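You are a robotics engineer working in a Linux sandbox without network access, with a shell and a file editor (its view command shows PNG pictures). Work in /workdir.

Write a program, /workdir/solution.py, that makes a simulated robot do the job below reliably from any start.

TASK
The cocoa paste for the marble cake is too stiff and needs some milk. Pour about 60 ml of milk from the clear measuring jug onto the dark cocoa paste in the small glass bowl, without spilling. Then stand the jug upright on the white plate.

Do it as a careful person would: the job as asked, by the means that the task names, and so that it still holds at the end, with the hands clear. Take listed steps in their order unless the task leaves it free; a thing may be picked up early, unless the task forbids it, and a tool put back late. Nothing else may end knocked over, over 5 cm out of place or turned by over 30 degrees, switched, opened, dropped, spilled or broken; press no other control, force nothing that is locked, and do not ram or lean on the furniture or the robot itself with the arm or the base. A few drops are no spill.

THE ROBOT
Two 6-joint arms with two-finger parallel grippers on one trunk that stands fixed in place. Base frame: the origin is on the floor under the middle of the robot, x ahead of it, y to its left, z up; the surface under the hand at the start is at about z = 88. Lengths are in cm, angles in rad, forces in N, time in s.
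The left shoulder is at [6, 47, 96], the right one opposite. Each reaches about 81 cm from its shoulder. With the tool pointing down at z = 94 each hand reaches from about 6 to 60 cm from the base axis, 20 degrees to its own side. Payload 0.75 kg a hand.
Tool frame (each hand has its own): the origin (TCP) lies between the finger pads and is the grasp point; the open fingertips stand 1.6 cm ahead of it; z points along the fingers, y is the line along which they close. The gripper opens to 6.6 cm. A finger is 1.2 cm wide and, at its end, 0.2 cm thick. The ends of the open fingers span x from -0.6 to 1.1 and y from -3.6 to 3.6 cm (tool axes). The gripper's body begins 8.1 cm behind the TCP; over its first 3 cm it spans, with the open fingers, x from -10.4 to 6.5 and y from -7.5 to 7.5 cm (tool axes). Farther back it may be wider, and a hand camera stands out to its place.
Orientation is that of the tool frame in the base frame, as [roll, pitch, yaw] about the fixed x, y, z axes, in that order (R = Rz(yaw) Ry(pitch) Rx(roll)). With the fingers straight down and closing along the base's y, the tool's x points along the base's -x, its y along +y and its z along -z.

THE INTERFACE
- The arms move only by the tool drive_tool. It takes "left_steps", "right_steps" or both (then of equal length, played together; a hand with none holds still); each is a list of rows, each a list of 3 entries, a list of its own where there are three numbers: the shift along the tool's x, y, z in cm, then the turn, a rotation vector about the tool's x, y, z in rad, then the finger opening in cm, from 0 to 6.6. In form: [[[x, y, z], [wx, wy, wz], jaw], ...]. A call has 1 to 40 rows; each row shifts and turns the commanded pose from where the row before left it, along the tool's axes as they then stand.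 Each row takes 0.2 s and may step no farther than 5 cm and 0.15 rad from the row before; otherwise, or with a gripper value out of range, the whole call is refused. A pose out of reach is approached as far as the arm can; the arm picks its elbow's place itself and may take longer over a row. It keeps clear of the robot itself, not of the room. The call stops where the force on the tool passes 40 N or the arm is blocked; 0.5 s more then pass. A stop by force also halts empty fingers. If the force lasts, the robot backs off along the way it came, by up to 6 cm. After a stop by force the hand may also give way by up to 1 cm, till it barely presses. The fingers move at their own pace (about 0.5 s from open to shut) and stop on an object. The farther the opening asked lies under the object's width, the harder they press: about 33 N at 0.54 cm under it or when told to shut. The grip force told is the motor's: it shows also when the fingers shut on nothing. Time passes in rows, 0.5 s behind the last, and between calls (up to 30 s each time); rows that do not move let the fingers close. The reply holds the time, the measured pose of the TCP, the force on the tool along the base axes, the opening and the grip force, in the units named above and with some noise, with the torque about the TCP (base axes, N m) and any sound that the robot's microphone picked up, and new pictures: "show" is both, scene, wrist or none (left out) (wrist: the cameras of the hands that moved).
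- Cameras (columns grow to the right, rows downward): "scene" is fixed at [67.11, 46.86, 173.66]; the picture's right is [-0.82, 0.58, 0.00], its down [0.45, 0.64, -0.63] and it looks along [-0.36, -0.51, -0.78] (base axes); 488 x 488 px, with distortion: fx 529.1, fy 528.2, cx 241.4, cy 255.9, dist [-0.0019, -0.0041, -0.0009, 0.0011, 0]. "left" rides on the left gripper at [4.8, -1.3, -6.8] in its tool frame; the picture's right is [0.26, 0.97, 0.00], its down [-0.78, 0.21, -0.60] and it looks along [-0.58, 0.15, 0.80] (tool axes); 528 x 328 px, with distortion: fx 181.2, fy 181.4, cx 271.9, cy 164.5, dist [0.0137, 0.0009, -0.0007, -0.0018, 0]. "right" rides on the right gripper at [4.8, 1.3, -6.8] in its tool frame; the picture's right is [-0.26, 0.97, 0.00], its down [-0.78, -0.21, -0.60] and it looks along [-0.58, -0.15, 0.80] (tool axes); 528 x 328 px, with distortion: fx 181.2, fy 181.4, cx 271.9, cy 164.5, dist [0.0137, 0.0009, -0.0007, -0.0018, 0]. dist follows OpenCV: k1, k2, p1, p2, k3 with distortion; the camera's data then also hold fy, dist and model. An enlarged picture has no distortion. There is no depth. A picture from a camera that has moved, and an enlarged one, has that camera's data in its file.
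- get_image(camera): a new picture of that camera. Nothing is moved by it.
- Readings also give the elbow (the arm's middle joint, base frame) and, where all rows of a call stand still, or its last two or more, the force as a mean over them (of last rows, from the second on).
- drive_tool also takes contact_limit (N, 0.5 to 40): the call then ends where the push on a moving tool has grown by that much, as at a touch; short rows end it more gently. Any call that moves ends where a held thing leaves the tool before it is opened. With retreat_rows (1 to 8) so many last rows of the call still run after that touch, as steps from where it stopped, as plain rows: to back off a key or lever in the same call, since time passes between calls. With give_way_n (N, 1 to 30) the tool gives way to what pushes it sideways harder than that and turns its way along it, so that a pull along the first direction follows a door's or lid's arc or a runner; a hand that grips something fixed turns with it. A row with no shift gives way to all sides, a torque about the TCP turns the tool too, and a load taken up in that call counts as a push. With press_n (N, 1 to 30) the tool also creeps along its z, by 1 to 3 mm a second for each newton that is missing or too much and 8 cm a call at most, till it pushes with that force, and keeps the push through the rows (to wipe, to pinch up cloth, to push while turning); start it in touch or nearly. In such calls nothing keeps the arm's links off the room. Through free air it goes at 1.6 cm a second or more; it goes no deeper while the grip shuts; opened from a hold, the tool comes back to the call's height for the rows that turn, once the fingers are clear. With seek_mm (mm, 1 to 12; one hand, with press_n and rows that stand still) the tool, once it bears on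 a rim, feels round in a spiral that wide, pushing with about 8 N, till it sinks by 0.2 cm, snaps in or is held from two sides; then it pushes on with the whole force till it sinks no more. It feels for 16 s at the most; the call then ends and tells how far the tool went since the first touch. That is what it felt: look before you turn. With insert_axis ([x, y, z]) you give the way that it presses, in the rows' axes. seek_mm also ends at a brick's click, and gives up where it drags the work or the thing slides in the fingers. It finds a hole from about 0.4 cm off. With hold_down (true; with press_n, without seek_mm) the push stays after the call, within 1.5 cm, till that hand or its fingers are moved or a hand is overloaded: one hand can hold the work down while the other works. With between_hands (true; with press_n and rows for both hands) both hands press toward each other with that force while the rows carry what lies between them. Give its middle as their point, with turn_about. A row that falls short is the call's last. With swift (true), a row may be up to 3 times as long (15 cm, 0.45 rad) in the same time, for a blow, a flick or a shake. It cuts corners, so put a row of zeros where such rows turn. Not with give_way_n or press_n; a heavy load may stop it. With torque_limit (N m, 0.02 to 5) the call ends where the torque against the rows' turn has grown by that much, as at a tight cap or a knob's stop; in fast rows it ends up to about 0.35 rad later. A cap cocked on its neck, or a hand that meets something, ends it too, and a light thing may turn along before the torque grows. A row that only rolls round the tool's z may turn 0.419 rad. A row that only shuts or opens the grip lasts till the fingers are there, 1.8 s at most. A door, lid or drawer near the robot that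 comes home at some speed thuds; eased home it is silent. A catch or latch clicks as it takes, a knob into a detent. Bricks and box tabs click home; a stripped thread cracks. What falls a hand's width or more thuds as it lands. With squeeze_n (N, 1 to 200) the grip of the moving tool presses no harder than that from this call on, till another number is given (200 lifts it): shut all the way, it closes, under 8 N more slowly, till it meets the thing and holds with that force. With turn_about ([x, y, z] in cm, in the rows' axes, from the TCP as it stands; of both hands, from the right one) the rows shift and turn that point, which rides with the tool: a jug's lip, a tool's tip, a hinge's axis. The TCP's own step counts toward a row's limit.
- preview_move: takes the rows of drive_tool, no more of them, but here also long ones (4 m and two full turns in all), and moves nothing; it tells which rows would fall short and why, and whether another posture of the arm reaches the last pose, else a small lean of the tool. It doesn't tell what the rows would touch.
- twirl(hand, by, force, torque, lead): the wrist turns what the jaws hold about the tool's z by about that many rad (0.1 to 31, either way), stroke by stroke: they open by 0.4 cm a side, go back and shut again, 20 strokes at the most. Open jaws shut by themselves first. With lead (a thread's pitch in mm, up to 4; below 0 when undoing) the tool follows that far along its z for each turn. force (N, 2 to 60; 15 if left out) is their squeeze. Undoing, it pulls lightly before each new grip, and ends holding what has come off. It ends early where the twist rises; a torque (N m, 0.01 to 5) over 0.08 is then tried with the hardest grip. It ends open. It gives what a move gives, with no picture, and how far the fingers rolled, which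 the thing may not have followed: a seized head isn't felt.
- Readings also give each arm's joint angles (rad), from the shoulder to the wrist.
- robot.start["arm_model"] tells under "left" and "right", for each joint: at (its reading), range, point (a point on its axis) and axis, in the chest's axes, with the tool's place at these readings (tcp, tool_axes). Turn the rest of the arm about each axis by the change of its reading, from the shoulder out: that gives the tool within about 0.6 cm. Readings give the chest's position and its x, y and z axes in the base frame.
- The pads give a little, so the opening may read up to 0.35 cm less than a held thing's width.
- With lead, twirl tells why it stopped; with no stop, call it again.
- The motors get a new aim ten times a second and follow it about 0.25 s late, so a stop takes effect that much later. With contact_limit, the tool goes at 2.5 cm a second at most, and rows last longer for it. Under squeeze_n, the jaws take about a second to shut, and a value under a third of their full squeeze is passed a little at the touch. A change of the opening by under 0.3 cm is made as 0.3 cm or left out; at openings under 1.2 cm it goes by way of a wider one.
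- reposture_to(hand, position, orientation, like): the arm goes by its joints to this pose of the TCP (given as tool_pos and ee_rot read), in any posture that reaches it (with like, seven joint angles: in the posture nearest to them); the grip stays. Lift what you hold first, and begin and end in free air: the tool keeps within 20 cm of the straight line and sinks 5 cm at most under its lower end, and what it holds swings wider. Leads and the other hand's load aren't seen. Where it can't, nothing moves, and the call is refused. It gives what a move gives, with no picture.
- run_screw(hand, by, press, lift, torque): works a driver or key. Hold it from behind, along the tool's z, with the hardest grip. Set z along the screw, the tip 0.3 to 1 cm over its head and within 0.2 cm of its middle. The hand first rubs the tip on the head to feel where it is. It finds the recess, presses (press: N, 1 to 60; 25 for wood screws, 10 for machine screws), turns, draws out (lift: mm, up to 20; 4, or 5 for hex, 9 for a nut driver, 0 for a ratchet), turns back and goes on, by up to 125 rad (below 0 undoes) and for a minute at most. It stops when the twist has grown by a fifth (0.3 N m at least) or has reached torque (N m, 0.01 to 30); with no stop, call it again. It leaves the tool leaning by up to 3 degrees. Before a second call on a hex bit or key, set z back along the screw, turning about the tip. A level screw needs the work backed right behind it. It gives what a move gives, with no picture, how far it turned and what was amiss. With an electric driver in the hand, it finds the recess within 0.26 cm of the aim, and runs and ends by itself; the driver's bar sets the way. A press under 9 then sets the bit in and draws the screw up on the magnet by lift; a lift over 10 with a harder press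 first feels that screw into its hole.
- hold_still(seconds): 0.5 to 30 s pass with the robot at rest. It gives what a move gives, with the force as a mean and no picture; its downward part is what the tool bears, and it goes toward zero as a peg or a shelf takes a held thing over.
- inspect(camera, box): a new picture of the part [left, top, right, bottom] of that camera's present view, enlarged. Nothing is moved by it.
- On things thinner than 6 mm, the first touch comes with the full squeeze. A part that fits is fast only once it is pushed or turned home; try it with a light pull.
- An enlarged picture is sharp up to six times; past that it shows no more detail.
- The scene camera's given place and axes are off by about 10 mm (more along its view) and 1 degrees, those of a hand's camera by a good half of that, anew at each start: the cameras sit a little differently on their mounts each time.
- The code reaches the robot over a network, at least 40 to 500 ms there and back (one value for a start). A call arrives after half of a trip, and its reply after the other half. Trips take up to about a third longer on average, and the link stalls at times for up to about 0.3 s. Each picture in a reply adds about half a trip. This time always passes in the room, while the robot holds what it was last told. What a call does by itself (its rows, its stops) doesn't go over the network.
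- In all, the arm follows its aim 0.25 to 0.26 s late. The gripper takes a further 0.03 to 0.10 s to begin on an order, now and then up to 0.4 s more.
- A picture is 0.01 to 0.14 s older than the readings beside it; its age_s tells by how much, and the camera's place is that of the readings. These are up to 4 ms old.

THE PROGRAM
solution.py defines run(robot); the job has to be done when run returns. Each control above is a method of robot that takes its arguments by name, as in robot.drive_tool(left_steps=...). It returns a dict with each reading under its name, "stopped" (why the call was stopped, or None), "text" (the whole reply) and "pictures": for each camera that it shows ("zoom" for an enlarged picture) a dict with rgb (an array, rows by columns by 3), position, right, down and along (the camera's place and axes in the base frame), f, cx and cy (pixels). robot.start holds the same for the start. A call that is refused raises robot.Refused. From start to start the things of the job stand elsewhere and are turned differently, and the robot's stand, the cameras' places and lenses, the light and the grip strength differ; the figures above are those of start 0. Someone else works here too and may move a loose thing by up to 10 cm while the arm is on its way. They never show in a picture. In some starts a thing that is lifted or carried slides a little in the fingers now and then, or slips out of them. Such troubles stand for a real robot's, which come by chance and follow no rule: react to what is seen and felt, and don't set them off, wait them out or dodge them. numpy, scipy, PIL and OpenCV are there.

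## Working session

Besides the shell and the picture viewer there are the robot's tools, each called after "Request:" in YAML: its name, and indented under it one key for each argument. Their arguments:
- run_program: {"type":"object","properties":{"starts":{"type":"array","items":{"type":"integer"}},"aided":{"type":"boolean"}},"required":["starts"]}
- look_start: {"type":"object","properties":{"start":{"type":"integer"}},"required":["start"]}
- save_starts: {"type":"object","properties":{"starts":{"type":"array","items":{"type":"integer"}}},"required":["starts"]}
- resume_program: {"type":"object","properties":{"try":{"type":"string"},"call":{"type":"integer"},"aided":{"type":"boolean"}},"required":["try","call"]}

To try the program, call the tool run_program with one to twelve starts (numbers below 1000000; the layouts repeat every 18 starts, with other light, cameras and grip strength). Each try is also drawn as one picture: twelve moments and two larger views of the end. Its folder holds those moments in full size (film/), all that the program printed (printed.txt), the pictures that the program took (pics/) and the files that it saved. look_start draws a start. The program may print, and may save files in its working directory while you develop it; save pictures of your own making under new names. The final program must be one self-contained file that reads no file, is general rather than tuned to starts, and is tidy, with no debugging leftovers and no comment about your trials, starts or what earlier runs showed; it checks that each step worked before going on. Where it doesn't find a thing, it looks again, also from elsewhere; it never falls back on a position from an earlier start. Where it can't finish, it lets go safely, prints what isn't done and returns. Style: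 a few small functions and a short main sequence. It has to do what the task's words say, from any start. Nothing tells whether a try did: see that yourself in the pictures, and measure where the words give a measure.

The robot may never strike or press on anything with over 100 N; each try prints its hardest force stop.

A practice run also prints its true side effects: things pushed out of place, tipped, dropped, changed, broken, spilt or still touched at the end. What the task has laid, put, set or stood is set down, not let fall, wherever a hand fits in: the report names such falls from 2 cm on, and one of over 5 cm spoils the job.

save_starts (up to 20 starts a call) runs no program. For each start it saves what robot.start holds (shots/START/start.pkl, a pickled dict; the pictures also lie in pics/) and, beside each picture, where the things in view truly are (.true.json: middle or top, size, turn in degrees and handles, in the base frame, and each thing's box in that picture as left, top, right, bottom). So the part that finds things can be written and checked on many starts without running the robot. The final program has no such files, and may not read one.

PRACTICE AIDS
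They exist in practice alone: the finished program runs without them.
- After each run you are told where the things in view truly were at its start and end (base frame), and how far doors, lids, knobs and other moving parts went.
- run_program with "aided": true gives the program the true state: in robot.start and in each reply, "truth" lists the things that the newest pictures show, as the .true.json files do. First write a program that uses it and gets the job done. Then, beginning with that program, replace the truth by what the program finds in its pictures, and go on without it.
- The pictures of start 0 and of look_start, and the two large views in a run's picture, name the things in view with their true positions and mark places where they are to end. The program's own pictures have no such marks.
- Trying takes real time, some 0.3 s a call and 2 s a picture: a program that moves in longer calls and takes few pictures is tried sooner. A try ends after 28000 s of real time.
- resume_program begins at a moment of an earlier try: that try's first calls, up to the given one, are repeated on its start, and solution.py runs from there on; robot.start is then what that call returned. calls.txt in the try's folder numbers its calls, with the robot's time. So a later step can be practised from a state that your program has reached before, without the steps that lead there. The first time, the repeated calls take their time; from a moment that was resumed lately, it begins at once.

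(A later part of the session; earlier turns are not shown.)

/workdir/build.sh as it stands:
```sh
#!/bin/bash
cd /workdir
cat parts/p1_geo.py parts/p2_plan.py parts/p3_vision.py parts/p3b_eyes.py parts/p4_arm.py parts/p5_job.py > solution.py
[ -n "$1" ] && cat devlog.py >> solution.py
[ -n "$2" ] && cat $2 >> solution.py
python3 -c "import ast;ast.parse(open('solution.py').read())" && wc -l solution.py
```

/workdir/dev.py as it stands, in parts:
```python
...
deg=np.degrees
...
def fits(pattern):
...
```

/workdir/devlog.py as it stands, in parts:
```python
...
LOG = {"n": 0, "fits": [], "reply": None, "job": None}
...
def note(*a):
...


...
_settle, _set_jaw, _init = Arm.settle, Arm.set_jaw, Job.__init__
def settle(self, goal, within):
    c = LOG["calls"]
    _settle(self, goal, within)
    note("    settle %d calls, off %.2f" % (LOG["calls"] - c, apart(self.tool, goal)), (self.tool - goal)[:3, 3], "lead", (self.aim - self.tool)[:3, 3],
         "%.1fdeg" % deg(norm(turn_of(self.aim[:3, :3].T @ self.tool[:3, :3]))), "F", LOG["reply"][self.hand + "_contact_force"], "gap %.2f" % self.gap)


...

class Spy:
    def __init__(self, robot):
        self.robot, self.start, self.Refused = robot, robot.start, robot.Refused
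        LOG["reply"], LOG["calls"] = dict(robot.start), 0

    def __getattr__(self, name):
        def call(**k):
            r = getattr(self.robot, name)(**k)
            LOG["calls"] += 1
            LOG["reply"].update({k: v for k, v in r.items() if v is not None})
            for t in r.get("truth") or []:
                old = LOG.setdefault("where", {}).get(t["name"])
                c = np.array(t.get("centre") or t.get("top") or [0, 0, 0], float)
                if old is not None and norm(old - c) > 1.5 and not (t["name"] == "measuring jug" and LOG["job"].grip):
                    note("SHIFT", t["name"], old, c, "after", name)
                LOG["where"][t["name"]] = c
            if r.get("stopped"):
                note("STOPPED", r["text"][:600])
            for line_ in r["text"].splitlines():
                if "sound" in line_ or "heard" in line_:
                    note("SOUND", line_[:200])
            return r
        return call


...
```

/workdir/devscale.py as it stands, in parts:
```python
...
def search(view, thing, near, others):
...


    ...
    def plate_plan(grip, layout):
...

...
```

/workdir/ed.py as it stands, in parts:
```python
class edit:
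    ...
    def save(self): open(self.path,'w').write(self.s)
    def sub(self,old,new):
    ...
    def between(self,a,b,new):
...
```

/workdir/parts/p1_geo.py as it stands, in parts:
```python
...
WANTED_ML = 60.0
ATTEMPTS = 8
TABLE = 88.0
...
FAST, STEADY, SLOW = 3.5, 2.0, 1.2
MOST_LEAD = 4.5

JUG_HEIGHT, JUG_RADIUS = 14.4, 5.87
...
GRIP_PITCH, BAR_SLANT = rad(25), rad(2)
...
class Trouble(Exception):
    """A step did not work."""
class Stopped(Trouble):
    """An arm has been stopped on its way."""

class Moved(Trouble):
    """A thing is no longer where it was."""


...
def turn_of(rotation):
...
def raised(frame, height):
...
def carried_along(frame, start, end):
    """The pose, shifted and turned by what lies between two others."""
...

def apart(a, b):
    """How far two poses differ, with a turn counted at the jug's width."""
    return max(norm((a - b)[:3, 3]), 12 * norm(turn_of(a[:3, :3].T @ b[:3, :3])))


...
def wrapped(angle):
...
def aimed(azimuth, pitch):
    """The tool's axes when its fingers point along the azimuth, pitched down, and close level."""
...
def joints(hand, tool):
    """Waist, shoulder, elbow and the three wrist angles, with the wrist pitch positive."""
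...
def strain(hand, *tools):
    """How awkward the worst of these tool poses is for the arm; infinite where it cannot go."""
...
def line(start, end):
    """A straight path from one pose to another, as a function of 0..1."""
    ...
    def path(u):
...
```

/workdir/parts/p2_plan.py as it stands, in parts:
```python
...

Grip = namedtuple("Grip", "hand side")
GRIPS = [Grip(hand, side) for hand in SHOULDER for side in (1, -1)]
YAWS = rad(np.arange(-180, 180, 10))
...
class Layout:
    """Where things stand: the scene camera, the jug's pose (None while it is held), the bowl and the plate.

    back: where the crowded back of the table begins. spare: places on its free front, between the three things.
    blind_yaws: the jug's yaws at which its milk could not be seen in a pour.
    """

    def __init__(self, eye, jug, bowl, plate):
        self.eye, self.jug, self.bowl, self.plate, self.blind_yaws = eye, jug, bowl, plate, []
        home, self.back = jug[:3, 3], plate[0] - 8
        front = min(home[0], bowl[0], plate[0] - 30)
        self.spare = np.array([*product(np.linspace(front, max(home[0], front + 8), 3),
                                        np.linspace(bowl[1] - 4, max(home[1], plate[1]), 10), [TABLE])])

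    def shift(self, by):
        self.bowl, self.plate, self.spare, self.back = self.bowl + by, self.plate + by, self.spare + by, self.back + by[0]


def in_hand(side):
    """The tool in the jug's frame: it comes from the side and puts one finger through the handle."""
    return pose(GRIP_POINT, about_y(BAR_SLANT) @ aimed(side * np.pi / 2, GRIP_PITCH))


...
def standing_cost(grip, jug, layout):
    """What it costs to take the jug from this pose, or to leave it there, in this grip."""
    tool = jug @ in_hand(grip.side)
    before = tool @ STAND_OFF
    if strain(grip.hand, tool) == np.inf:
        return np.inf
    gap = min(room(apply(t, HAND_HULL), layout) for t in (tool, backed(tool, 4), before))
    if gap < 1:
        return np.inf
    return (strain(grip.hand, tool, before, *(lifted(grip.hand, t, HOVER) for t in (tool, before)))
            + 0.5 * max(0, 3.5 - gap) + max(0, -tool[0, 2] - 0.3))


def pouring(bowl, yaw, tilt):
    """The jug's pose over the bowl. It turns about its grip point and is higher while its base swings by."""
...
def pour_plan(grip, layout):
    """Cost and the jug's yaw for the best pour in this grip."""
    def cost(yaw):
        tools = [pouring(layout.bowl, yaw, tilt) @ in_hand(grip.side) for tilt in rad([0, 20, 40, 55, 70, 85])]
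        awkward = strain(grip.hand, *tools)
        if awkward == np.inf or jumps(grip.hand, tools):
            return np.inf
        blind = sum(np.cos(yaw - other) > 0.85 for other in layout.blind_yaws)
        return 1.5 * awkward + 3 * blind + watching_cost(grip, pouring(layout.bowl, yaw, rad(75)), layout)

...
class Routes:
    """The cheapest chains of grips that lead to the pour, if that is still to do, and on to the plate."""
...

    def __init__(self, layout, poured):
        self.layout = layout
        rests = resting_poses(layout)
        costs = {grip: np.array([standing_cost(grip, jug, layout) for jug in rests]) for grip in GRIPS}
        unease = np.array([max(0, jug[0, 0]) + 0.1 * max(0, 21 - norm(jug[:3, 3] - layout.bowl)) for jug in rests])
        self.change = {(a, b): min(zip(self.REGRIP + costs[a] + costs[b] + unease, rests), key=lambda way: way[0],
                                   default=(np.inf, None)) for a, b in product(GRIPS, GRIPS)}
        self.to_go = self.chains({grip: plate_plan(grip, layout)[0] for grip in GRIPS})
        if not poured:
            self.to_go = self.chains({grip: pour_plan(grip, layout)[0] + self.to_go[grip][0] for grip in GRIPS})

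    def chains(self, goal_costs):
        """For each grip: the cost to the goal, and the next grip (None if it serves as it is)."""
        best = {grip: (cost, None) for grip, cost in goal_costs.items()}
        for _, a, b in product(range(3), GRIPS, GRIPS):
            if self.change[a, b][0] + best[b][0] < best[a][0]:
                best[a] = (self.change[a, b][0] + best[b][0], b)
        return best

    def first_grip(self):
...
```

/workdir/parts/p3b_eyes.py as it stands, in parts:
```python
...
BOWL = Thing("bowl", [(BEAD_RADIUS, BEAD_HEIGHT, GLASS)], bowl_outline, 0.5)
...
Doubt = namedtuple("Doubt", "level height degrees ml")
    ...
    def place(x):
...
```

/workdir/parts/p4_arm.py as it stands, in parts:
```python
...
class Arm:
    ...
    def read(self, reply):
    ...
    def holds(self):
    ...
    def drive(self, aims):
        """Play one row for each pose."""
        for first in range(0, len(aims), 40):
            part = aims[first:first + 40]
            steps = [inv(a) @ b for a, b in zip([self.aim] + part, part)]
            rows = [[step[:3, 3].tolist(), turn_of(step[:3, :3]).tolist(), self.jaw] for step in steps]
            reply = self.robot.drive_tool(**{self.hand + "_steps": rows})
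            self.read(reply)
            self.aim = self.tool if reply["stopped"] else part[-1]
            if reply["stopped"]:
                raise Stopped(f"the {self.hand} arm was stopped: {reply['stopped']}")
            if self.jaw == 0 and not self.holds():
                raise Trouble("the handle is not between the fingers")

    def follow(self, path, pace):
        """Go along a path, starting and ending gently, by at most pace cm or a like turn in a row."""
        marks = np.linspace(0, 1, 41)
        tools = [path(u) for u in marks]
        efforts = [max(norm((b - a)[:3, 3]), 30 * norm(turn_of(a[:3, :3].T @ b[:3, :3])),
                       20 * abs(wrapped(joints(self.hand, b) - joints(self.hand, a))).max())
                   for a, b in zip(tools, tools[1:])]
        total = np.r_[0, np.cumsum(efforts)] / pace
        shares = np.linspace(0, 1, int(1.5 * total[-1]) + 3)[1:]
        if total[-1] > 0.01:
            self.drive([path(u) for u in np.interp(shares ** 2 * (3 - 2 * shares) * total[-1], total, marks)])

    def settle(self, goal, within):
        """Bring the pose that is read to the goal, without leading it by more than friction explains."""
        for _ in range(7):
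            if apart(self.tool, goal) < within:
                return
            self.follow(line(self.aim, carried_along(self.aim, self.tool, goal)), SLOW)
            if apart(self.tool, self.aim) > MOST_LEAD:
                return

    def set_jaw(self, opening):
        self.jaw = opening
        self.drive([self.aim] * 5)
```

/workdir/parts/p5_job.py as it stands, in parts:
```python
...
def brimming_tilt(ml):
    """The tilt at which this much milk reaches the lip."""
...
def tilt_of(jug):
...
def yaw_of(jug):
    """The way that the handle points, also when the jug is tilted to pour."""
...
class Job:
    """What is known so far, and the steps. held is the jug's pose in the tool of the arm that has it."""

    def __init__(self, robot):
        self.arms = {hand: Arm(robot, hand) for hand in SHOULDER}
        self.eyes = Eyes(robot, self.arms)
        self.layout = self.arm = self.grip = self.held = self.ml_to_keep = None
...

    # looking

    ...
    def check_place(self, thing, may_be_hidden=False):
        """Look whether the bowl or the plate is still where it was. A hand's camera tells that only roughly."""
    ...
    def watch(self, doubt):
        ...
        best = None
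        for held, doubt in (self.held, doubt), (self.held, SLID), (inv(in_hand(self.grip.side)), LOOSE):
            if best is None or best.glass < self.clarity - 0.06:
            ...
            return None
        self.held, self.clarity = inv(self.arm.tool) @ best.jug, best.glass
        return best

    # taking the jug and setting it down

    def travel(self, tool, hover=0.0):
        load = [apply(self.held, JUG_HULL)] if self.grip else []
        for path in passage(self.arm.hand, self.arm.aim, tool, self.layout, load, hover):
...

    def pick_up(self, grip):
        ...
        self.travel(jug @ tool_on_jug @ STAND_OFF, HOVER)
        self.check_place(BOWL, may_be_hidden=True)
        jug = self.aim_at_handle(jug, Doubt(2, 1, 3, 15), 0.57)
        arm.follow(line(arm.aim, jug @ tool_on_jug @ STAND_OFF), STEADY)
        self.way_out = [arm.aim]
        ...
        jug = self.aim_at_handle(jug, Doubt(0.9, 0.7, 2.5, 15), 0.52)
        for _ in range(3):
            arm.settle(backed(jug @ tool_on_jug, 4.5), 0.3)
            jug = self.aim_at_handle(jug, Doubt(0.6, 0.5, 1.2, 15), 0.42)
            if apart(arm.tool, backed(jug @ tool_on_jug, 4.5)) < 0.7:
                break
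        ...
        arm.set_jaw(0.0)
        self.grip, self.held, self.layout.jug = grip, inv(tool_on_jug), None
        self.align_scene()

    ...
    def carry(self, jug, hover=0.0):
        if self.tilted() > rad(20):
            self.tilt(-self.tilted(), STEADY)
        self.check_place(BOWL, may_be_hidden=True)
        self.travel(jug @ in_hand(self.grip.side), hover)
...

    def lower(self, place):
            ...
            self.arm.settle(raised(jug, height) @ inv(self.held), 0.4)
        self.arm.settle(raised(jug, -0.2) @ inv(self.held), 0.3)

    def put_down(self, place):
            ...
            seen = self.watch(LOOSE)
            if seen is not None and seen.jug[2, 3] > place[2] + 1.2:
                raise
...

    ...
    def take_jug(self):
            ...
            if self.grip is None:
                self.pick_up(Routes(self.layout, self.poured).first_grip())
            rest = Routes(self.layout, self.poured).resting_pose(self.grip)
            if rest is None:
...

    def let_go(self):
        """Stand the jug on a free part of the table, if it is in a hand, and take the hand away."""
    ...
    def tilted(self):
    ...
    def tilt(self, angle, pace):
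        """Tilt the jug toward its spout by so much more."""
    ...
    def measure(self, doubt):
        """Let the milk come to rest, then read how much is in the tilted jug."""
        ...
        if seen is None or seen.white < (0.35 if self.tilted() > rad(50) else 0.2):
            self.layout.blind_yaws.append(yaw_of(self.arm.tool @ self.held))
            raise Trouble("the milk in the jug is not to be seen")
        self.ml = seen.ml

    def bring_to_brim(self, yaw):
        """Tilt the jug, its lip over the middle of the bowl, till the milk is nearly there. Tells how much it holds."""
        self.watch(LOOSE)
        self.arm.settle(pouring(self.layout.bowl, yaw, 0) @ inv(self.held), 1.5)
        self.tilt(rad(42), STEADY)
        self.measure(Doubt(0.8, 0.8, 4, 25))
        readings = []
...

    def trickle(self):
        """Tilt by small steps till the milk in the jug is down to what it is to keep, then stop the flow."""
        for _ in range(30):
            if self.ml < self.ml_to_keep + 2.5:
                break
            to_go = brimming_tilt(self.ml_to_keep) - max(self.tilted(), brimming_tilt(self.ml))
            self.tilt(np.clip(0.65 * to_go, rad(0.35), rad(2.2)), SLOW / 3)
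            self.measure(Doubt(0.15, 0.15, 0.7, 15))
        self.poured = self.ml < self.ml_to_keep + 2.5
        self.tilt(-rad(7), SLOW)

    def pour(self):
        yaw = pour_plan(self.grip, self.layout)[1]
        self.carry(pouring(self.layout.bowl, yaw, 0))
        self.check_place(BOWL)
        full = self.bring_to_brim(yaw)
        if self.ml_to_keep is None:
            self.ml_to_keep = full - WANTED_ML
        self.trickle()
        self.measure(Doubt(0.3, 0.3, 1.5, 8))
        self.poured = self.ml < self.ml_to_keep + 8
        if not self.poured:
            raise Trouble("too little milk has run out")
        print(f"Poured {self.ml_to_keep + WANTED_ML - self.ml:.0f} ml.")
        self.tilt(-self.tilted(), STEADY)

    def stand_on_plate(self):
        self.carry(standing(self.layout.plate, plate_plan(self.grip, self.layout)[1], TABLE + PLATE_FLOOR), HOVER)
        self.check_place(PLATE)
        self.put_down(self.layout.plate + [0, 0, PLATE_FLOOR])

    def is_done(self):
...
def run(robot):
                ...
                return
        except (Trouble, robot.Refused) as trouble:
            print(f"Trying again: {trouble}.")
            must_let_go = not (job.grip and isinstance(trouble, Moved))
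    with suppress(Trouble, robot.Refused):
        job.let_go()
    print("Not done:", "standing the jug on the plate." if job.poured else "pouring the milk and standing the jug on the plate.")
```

```bash
cd /workdir; cat > t30.py <<'E'
from dev import *
for run in sys.argv[1:]:
    print(run); line_=[]
    for f in fits(run):
        if f['who'][-1] in('watch','align_scene') and f['seen'][2]>.55:
            t=f['tool']; h=inv(f['seen'][0])@t; d=inv(in_hand(1 if h[1,2]>0 else -1))@h
            if f['who'][-1]=='align_scene': line_.append('\n  GRASP side%+d'%(1 if h[1,2]>0 else -1))
            line_.append('[%d t%.0f y%.0f z%.1f d%.1f g%.2f]'%(f['n'],deg(tilt_of(f['seen'][0])),deg(turn_of(d[:3,:3]))[1],h[2,3]-9.2,h[1,3]*np.sign(h[1,2]),f['gap']))
    print(' '.join(line_))
E
python3 t30.py 016_start132 016_start133 019_start211 019_start212 019_start217 019_start201; python3 mont.py 4 0.75 0.7 runs/016_start133/g0*.jpg runs/019_start211/g0*.jpg
```

```text
016_start132

  GRASP side+1 [9 t1 y-2 z0.4 d1.7 g0.87] [12 t9 y-6 z1.1 d-0.2 g0.80] [13 t40 y-6 z1.7 d0.0 g0.80] [15 t59 y-5 z1.7 d-0.1 g0.80] [17 t62 y-5 z1.6 d-0.2 g0.80] [18 t64 y-5 z1.7 d-0.2 g0.80] [19 t66 y-5 z1.7 d-0.1 g0.80] [20 t69 y-5 z1.7 d-0.1 g0.80] [21 t71 y-5 z1.6 d-0.1 g0.80] [22 t73 y-5 z1.6 d-0.1 g0.80] [23 t74 y-5 z1.6 d-0.1 g0.80] [24 t68 y-5 z1.6 d-0.1 g0.80] [26 t11 y-10 z1.0 d0.4 g0.61] [27 t0 y-10 z1.0 d0.4 g0.61] 
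  GRASP side+1 [35 t1 y-4 z0.6 d0.6 g0.84] [38 t5 y-1 z0.2 d0.9 g0.61] [39 t0 y-2 z0.3 d1.0 g0.61]
016_start133

  GRASP side-1 [8 t1 y-3 z0.7 d-0.1 g0.95] [11 t5 y-0 z0.5 d0.5 g0.80] [12 t5 y-0 z0.8 d0.9 g0.80] [13 t5 y-1 z0.5 d0.5 g0.80] [14 t41 y-13 z1.7 d0.6 g0.62] [16 t60 y-12 z1.7 d0.7 g0.62] [18 t65 y-12 z1.6 d0.8 g0.62] [19 t66 y-12 z1.6 d0.7 g0.62] [20 t68 y-12 z1.7 d0.7 g0.62] [21 t70 y-12 z1.7 d0.8 g0.62] [22 t72 y-12 z1.6 d0.8 g0.62] [23 t75 y-12 z1.6 d0.9 g0.62] [24 t76 y-12 z1.6 d0.9 g0.62] [25 t77 y-12 z1.6 d0.9 g0.62] [26 t78 y-12 z1.6 d0.9 g0.62] [27 t72 y-12 z1.7 d1.1 g0.62] [29 t17 y-17 z2.2 d1.8 g0.45] [30 t2 y-19 z1.8 d1.6 g0.45] 
  GRASP side+1 [38 t1 y-0 z0.0 d-0.6 g0.85] [42 t3 y1 z1.1 d0.0 g0.65] [43 t3 y1 z1.1 d0.0 g0.65] [44 t3 y1 z1.1 d0.0 g0.65] [45 t0 y1 z0.9 d0.0 g0.65]
019_start211

  GRASP side-1 [8 t1 y-3 z-0.2 d-1.4 g0.88] [10 t11 y-10 z0.5 d-1.1 g0.86] [11 t14 y-14 z0.8 d-1.5 g0.86] [12 t3 y-12 z1.1 d-1.3 g0.85] [13 t3 y-11 z1.1 d-0.5 g0.85] 
  GRASP side+1 [22 t1 y2 z-1.3 d0.4 g0.86] [25 t11 y-4 z0.1 d-0.1 g0.83] [26 t12 y0 z-0.2 d0.9 g0.83] [27 t41 y1 z-0.3 d1.1 g0.81] [28 t41 y1 z-0.3 d1.1 g0.81] [29 t41 y1 z-0.3 d1.0 g0.81] [31 t57 y1 z-0.2 d1.2 g0.81] [33 t61 y1 z-0.2 d1.2 g0.81] [34 t63 y1 z-0.2 d1.2 g0.79] [35 t64 y1 z-0.2 d1.3 g0.79] [36 t66 y1 z-0.3 d1.3 g0.79] [37 t68 y1 z-0.3 d1.3 g0.79] [38 t70 y1 z-0.3 d1.3 g0.79] [39 t72 y1 z-0.3 d1.3 g0.79] [40 t73 y1 z-0.3 d1.3 g0.79] [41 t73 y1 z-0.3 d1.3 g0.79] [42 t74 y1 z-0.3 d1.3 g0.79] [43 t67 y1 z-0.4 d1.3 g0.79] [47 t12 y3 z-0.1 d1.2 g0.79] [48 t1 y2 z-0.4 d0.6 g0.63]
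019_start212

  GRASP side+1 [8 t1 y-2 z0.7 d-0.5 g0.65] [10 t3 y-1 z0.7 d0.7 g0.61] [11 t1 y-1 z0.3 d0.7 g0.61] 
  GRASP side+1 [19 t1 y-2 z0.2 d-1.1 g0.95] [24 t3 y-2 z0.4 d-0.5 g0.95] [25 t41 y-2 z0.8 d-0.4 g0.95] [28 t58 y-2 z0.7 d-0.4 g0.95] [31 t64 y-2 z0.6 d-0.5 g0.95] [32 t65 y-2 z0.5 d-0.5 g0.95] [33 t65 y-2 z0.6 d-0.5 g0.95] [34 t66 y-2 z0.6 d-0.4 g0.95] [35 t68 y-2 z0.6 d-0.4 g0.95] [36 t72 y-2 z0.5 d-0.4 g0.92] [37 t74 y-2 z0.5 d-0.5 g0.92] [38 t75 y-2 z0.4 d-0.4 g0.92] [39 t69 y-2 z0.0 d-0.4 g0.92] [40 t66 y-2 z0.8 d-0.4 g0.92] [41 t70 y-2 z-0.1 d-0.5 g0.92] [44 t3 y-2 z0.2 d-0.6 g0.92] [45 t0 y-1 z0.3 d-0.6 g0.92] 
  GRASP side+1 [53 t1 y1 z-0.3 d0.5 g0.82] [57 t9 y-9 z1.2 d1.1 g0.51] [58 t1 y-10 z1.4 d1.3 g0.51] [59 t0 y-10 z1.2 d1.2 g0.51]
019_start217

  GRASP side-1 [8 t1 y-1 z-0.2 d-1.1 g0.86] [10 t5 y-3 z0.5 d0.0 g0.86] [11 t1 y-3 z0.5 d0.1 g0.83] 
  GRASP side-1 [19 t1 y0 z-0.3 d0.4 g0.86] [22 t10 y-7 z1.4 d-0.3 g0.91] [23 t40 y-7 z1.3 d0.1 g0.91] [25 t56 y-8 z1.3 d-0.0 g0.88] [27 t59 y-8 z1.2 d-0.2 g0.88] [28 t63 y-8 z1.1 d-0.3 g0.88] [29 t64 y-8 z1.1 d-0.4 g0.88] [30 t66 y-8 z1.0 d-0.4 g0.88] [31 t68 y-7 z1.0 d-0.5 g0.88] [32 t70 y-7 z1.0 d-0.5 g0.88] [33 t72 y-7 z1.0 d-0.5 g0.86] [34 t73 y-7 z1.0 d-0.5 g0.86] [35 t73 y-7 z1.0 d-0.5 g0.86] [36 t68 y-7 z1.0 d-0.7 g0.86] [38 t7 y-6 z0.7 d-0.1 g0.83] [39 t1 y-6 z0.7 d-0.1 g0.83] 
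  GRASP side+1 [47 t1 y1 z-0.4 d-0.3 g0.94] [50 t8 y1 z0.4 d-0.4 g0.94] [51 t1 y2 z0.5 d-0.5 g0.94]
019_start201

  GRASP side-1 [8 t2 y2 z-0.9 d-1.3 g0.95] [10 t4 y-1 z0.3 d0.3 g0.95] [11 t0 y-1 z0.4 d0.4 g0.95] 
  GRASP side-1 [19 t1 y-0 z-0.8 d0.7 g0.88] [22 t3 y-1 z0.2 d0.1 g0.82] [23 t42 y-2 z0.3 d0.4 g0.82] [25 t59 y-1 z0.2 d0.2 g0.82] [27 t62 y-1 z0.1 d0.3 g0.65] [28 t66 y-1 z0.2 d0.3 g0.65] [29 t67 y-1 z0.1 d0.3 g0.65] [30 t69 y-1 z0.2 d0.3 g0.65] [31 t71 y-1 z0.2 d0.4 g0.65] [32 t73 y-1 z0.2 d0.4 g0.65] [33 t75 y-1 z0.2 d0.5 g0.61] [34 t76 y-1 z0.2 d0.5 g0.61] [35 t76 y-1 z0.2 d0.5 g0.61] [36 t77 y-1 z0.2 d0.6 g0.61] [37 t77 y-1 z0.2 d0.6 g0.61] [38 t77 y-1 z0.2 d0.6 g0.61] [39 t73 y-1 z0.3 d0.6 g0.61] [41 t2 y-2 z-0.4 d0.6 g0.54] [42 t1 y-2 z-0.3 d0.8 g0.54] 
  GRASP side+1 [51 t2 y1 z-0.7 d-0.1 g0.92] [54 t7 y4 z-0.4 d0.0 g0.92] [55 t1 y4 z-0.4 d-0.1 g0.92][ WARN:0@0.011] global loadsave.cpp:275 findDecoder imread_('runs/016_start133/g0*.jpg'): can't open/read file: check file path/integrity
Traceback (most recent call last):
  File "/workdir/mont.py", line 17, in <module>
    mont(sys.argv[4:],'m.png',int(sys.argv[1]),float(sys.argv[2]),float(sys.argv[3]))
    ~~~~^^^^^^^^^^^^^^^^^^^^^^^^^^^^^^^^^^^^^^^^^^^^^^^^^^^^^^^^^^^^^^^^^^^^^^^^^^^^^
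  File "/workdir/mont.py", line 6, in mont
    if gamma!=1: im=(255*(im/255.)**gamma).astype(np.uint8)
                          ~~^~~~~
TypeError: unsupported operand type(s) for /: 'NoneType' and 'float'
```

View /workdir/m.png

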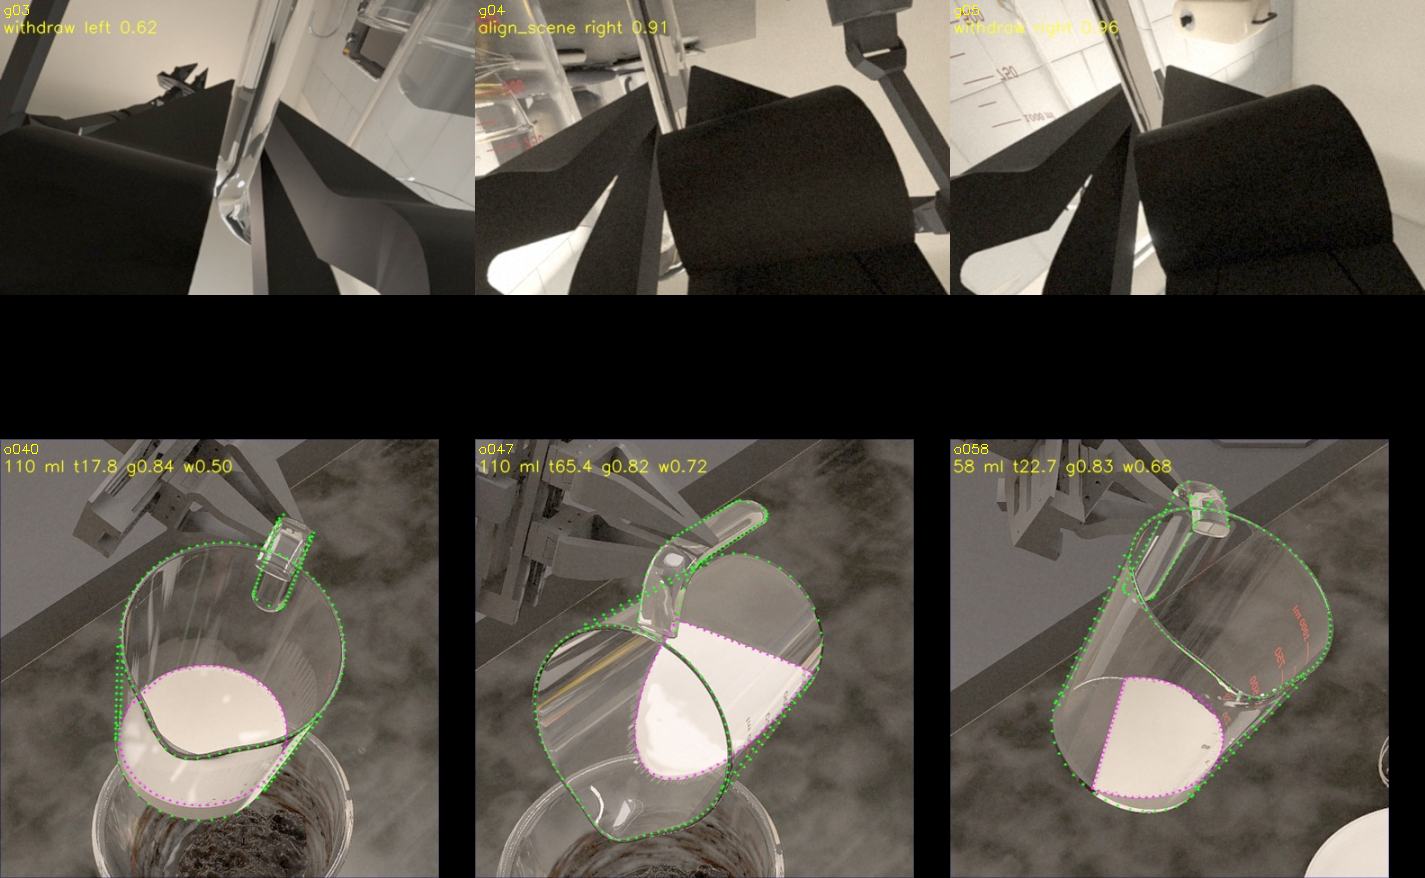

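```bash
cd /workdir; cat > t31.py <<'E'
import re,glob,numpy as np
L=[];fin=[]
for d in sorted(glob.glob('runs/01[679]_*/dev.txt')+glob.glob('runs/023*/dev.txt')):
    if '019_start214' in d: continue
    lines=open(d).read().splitlines()
    for i,l in enumerate(lines):
        m=re.search(r'settle (\d+) calls, off ([\d.]+) \[(.*?)\] lead \[(.*?)\] ([\d.]+)deg F \[(.*?)\]',l)
        if m:
            r=(int(m[1]),float(m[2]),np.array(m[3].split(),float),np.array(m[4].split(),float),float(m[5]),np.array(m[6].split(','),float),d[5:-8])
            L.append(r)
            if i+1<len(lines) and 'withdraw' in lines[i+1]: fin.append(r)
print(len(L),'lead cm',np.percentile([np.linalg.norm(r[3]) for r in L],[50,90,99,100]).round(1),'deg',np.percentile([r[4] for r in L],[50,90,99,100]).round(1))
for r in sorted(L,key=lambda r:-r[4])[:4]+sorted(L,key=lambda r:-np.linalg.norm(r[3]))[:4]: print(r)
print(len(fin),'final: calls',np.bincount([r[0] for r in fin]))
for r in sorted(fin,key=lambda r:-r[0])[:8]: print(r)
E
python3 t31.py | sed 's/array//g'
```

```text
696 lead cm [0.4 1.4 3.9 4.8] deg [1.  2.1 4.4 7.1]
(6, 0.5, ([-0.14, -0.21,  0.43]), ([ 0.96,  1.44, -4.26]), 7.1, ([-10.5,   1.7,  22.5]), '017_start30')
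(6, 0.64, ([-0.2 , -0.3 ,  0.52]), ([ 0.56,  1.69, -4.49]), 6.7, ([-5. , -5.3, 28.2]), '017_start16')
(5, 0.86, ([-0.18, -0.35,  0.76]), ([ 0.95,  1.67, -4.31]), 5.2, ([-5.8, -3. , 18.5]), '016_start137')
(6, 0.29, ([-0.07,  0.12,  0.26]), ([ 1.45, -1.26, -3.44]), 5.0, ([ 0.2, 10.7, 15.6]), '017_start17')
(6, 0.64, ([-0.2 , -0.3 ,  0.52]), ([ 0.56,  1.69, -4.49]), 6.7, ([-5. , -5.3, 28.2]), '017_start16')
(5, 0.86, ([-0.18, -0.35,  0.76]), ([ 0.95,  1.67, -4.31]), 5.2, ([-5.8, -3. , 18.5]), '016_start137')
(7, 0.55, ([-0.03, -0.22,  0.5 ]), ([ 0.93,  1.81, -4.19]), 4.4, ([-7.7, -1.4, 17.8]), '017_start23')
(6, 0.5, ([-0.14, -0.21,  0.43]), ([ 0.96,  1.44, -4.26]), 7.1, ([-10.5,   1.7,  22.5]), '017_start30')
99 final: calls [ 0 50 14  5  5  9  6 10]
(7, 0.35, ([ 0.07, -0.16,  0.31]), ([ 0.28,  0.62, -2.39]), 2.4, ([ 3.1, -2. , 10.4]), '016_start131')
(7, 0.47, ([ 0.23, -0.01,  0.41]), ([-1.57,  0.43, -3.47]), 4.7, ([ 2.9, -3.7, 22.3]), '017_start15')
(7, 0.55, ([-0.03, -0.22,  0.5 ]), ([ 0.93,  1.81, -4.19]), 4.4, ([-7.7, -1.4, 17.8]), '017_start23')
(7, 0.25, ([0.18, 0.05, 0.16]), ([ 0.43,  1.  , -2.74]), 3.7, ([ 5.6, -6.7, 10.7]), '019_start200')
(7, 0.41, ([0.23, 0.12, 0.31]), ([-1.68, -0.66, -2.11]), 3.8, ([ 3.8,  0.5, 15. ]), '019_start201')
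(7, 0.29, ([-0.14,  0.17,  0.2 ]), ([ 0.86, -0.83, -2.58]), 4.2, ([-4.9,  1.4, 17.2]), '019_start201')
(7, 0.38, ([ 0.19, -0.22,  0.24]), ([-0.82,  0.3 , -2.87]), 4.3, ([ -2.7, -16.7,  17.2]), '019_start215')
(7, 0.4, ([-0.28,  0.1 ,  0.26]), ([ 1.4 , -0.72, -1.65]), 2.5, ([-6.1,  2.9, 11.5]), '019_start216')
```

```bash
cd /workdir; cat > e23.py <<'E'
from ed import edit
import re
e=edit('parts/p1_geo.py')
e.sub('''class Moved(Trouble):
    """A thing is no longer where it was."""''','''class Moved(Exception):
    """A thing is no longer where it was, so the way has to be planned anew."""''')
e.sub('MOST_LEAD = 4.5\n','MOST_LEAD = 6.0\n')
e.sub('ATTEMPTS = 8','ATTEMPTS = 10')
e.sub('''def apart(a, b):
    """How far two poses differ, with a turn counted at the jug's width."""
    return max(norm((a - b)[:3, 3]), 12 * norm(turn_of(a[:3, :3].T @ b[:3, :3])))''','''def apart(a, b, lever=12):
    """How far two poses differ, with a turn counted at the end of this lever."""
    return max(norm((a - b)[:3, 3]), lever * norm(turn_of(a[:3, :3].T @ b[:3, :3])))''')
e=edit('parts/p2_plan.py')
e.sub('''"hand side")
GRIPS = [Grip(hand, side) for''','''"hand side pitch")
GRIPS = [Grip(hand, side, GRIP_PITCH) for''')
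e.sub('def in_hand(side):','def in_hand(grip):')
e.sub('aimed(side * np.pi / 2, GRIP_PITCH))','aimed(grip.side * np.pi / 2, grip.pitch))')
e.s=e.s.replace('in_hand(grip.side)','in_hand(grip)').replace('blind_yaws','poor_yaws'); e.save()
e.sub("poor_yaws: the jug's yaws at which its milk could not be seen in a pour.","poor_yaws: the jug's yaws at which a pour has not worked.")
e.sub('''        blind = sum(''','''        failures = sum(''')
e.sub('3 * blind','3 * failures')
e.sub('''    def __init__(self, layout, poured):
        self.layout = layout
''','''    def __init__(self, layout, poured, present_grip):
        self.layout, grips = layout, {*GRIPS, present_grip} - {None}
''')
e.sub('for jug in rests]) for grip in GRIPS}','for jug in rests]) for grip in grips}')
e.sub('for a, b in product(GRIPS, GRIPS)}','for a, b in product(grips, GRIPS)}')
e.sub('plate_plan(grip, layout)[0] for grip in GRIPS})','plate_plan(grip, layout)[0] for grip in grips})')
e.sub('self.to_go[grip][0] for grip in GRIPS})','self.to_go[grip][0] for grip in grips})')
e.sub('product(range(3), GRIPS, GRIPS)','product(range(3), goal_costs, GRIPS)')
e=edit('parts/p4_arm.py')
e.between('            self.read(reply)\n','    def set_jaw','''            self.read(reply)
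            self.aim = part[-1]
            self.check(reply["stopped"])

    def check(self, stopped):
        """Where a move is stopped or falls short, the robot takes the pose that it has reached as its aim."""
        if stopped or apart(self.tool, self.aim, 38) > MOST_LEAD:
            self.aim = self.tool
            raise Stopped(f"the {self.hand} arm was {stopped}") if stopped else Trouble(f"the {self.hand} arm fell short")
        if self.jaw == 0 and not self.holds():
            raise Trouble("the handle is not between the fingers")

    def follow(self, path, pace):
        """Go along a path, starting and ending gently, by at most pace cm or a like turn in a row."""
        marks = np.linspace(0, 1, 41)
        tools = [path(u) for u in marks]
        if strain(self.hand, tools[0]) < strain(self.hand, *tools) == np.inf:
            raise Trouble(f"the {self.hand} arm would run into a limit")
        efforts = [max(apart(a, b, 30), 20 * abs(wrapped(joints(self.hand, b) - joints(self.hand, a))).max())
                   for a, b in zip(tools, tools[1:])]
        total = np.r_[0, np.cumsum(efforts)] / pace
        shares = np.linspace(0, 1, int(1.5 * total[-1]) + 3)[1:]
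        if total[-1] > 0.01:
            self.drive([path(u) for u in np.interp(shares ** 2 * (3 - 2 * shares) * total[-1], total, marks)])

    def settle(self, goal, within, tries=7):
        """Bring the pose that is read to the goal, without leading it by more than friction explains."""
        for _ in range(tries):
            if apart(self.tool, goal) < within:
                return
            self.follow(line(self.aim, carried_along(self.aim, self.tool, goal)), SLOW)
            if apart(self.tool, self.aim, 30) > MOST_LEAD / 2:
                return

''')
e=edit('parts/p5_job.py')
e.s=e.s.replace('in_hand(self.grip.side)','in_hand(self.grip)').replace('in_hand(grip.side)','in_hand(grip)'); e.save()
e.sub('''    """What is known so far, and the steps. held is the jug's pose in the tool of the arm that has it."""''',
'''    """What is known so far, and the steps.

    held: the jug's pose in the tool of the arm that has it. way_back: poses to go back through before travelling.
    """''')
e.s=e.s.replace('way_out','way_back'); e.save()
e.sub('''        self.held, self.clarity = inv(self.arm.tool) @ best.jug, best.glass
''','''        self.held, self.clarity = inv(self.arm.tool) @ best.jug, best.glass
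        pitch = -np.arcsin(self.held[2, 2])
        if abs(pitch - self.grip.pitch) > rad(9):
            self.grip = self.grip._replace(pitch=pitch)
            raise Moved("the jug has slid in the fingers")
''')
e.sub('''    def travel(self, tool, hover=0.0):
''','''    def go_back(self):
        while self.way_back:
            self.arm.follow(line(self.arm.aim, self.way_back.pop()), STEADY if self.grip else SLOW)

    def travel(self, tool, hover=0.0):
''')
e.sub('''self.grip, self.held, self.layout.jug = grip, inv(tool_on_jug), None''','''self.grip, self.held, self.layout.jug, self.way_back = grip, inv(tool_on_jug), None, []''')
e.sub('''        if self.tilted() > rad(20):
            self.tilt(-self.tilted(), STEADY)
''','''        self.go_back()
''')
e.sub('''        self.arm.settle(raised(jug, -0.2) @ inv(self.held), 0.3)
''','''        self.arm.settle(raised(jug, -0.3) @ inv(self.held), 0.4, tries=3)
        if apart(self.arm.tool @ self.held, jug) > 1.5:
            raise Stopped("the jug has not come down")
''')
e.sub('''seen.jug[2, 3] > place[2] + 1.2:''','''seen.jug[2, 3] > place[2] + 1.5:''')
e.sub('''        while self.way_back:
            arm.follow(line(arm.aim, self.way_back.pop()), SLOW)
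''','''        self.go_back()
''')
e.sub('Routes(self.layout, self.poured).first_grip()','Routes(self.layout, self.poured, None).first_grip()')
e.sub('Routes(self.layout, self.poured).resting_pose','Routes(self.layout, self.poured, self.grip).resting_pose')
e.sub('''            self.layout.blind_yaws.append(yaw_of(self.arm.tool @ self.held))
''','')
e.sub('''        self.arm.settle(pouring(self.layout.bowl, yaw, 0) @ inv(self.held), 1.5)
''','''        self.arm.settle(pouring(self.layout.bowl, yaw, 0) @ inv(self.held), 1.5)
        self.way_back = [self.arm.aim]
''')
e.sub('''                self.check_place(BOWL, may_be_hidden=True)
            self.arm.settle(pouring''','''                self.way_back.append(self.arm.aim)
                self.check_place(BOWL, may_be_hidden=True)
            self.arm.settle(pouring''')
e.between('    def trickle(','    def stand_on_plate','''    def trickle(self):
        """Tilt by small steps till the milk in the jug is down to what it is to keep, then stop the flow and read it."""
        for _ in range(30):
            if self.ml < self.ml_to_keep + 2.5:
                self.poured = True
                break
            to_go = brimming_tilt(self.ml_to_keep) - max(self.tilted(), brimming_tilt(self.ml))
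            self.tilt(np.clip(0.65 * to_go, rad(0.35), rad(2.2)), SLOW / 3)
            self.measure(Doubt(0.15, 0.15, 0.7, 15))
        self.tilt(-rad(7), SLOW)
        self.measure(Doubt(0.3, 0.3, 1.5, 8))
        self.poured = self.ml < self.ml_to_keep + 8
        if not self.poured:
            raise Trouble("too little milk has run out")

    def pour(self):
        yaw = pour_plan(self.grip, self.layout)[1]
        try:
            self.carry(pouring(self.layout.bowl, yaw, 0))
            self.check_place(BOWL)
            full = self.bring_to_brim(yaw)
            if self.ml_to_keep is None:
                self.ml_to_keep = full - WANTED_ML
            self.trickle()
        except Trouble:
            self.layout.poor_yaws.append(yaw)
            raise
        print(f"Poured {self.ml_to_keep + WANTED_ML - self.ml:.0f} ml.")
        self.go_back()

''')
e.sub('''        except (Trouble, robot.Refused) as trouble:''','''        except (Trouble, Moved, robot.Refused) as trouble:''')
e.sub('''    with suppress(Trouble, robot.Refused):
        job.let_go()
''','''    for _ in range(3):
        with suppress(Trouble, Moved, robot.Refused):
            job.let_go()
''')
e=edit('devlog.py')
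e.sub('''def settle(self, goal, within):''','''def settle(self, goal, within, tries=7):''')
e.sub('''_settle(self, goal, within)''','''_settle(self, goal, within, tries)''')
e.sub('''class Spy:''','''def print(*a, **k):
    if "file" not in k:
        note("PRINT", *a)
    __import__("builtins").print(*a, **k)


class Spy:''')
E
python3 e23.py; cat > devslide.py <<'E'


# ======== development: grip at another pitch than the program believes, as after a slide
_pick_up = Job.pick_up


def pick_up(self, grip):
    r = LOG.setdefault("rng", np.random.default_rng(int(abs(self.eyes.first["scene"].eye).sum() * 100)))
    LOG["picks"] = LOG.get("picks", 0) + 1
    slid = grip._replace(pitch=rad(r.uniform(5, 13)))
    if LOG["picks"] > 3 or standing_cost(slid, self.layout.jug, self.layout) > 6:
        return _pick_up(self, grip)
    note("FAKE pitch", deg(slid.pitch))
    _pick_up(self, slid)
    self.grip, self.held = grip, inv(in_hand(grip))


Job.pick_up = pick_up
E
./build.sh dev devslide.py; python3 mont.py 4 0.7 0.7 runs/024_start38/w_before_*.png runs/024_start3/w_before_*.png
```

```text
1300 solution.py
```

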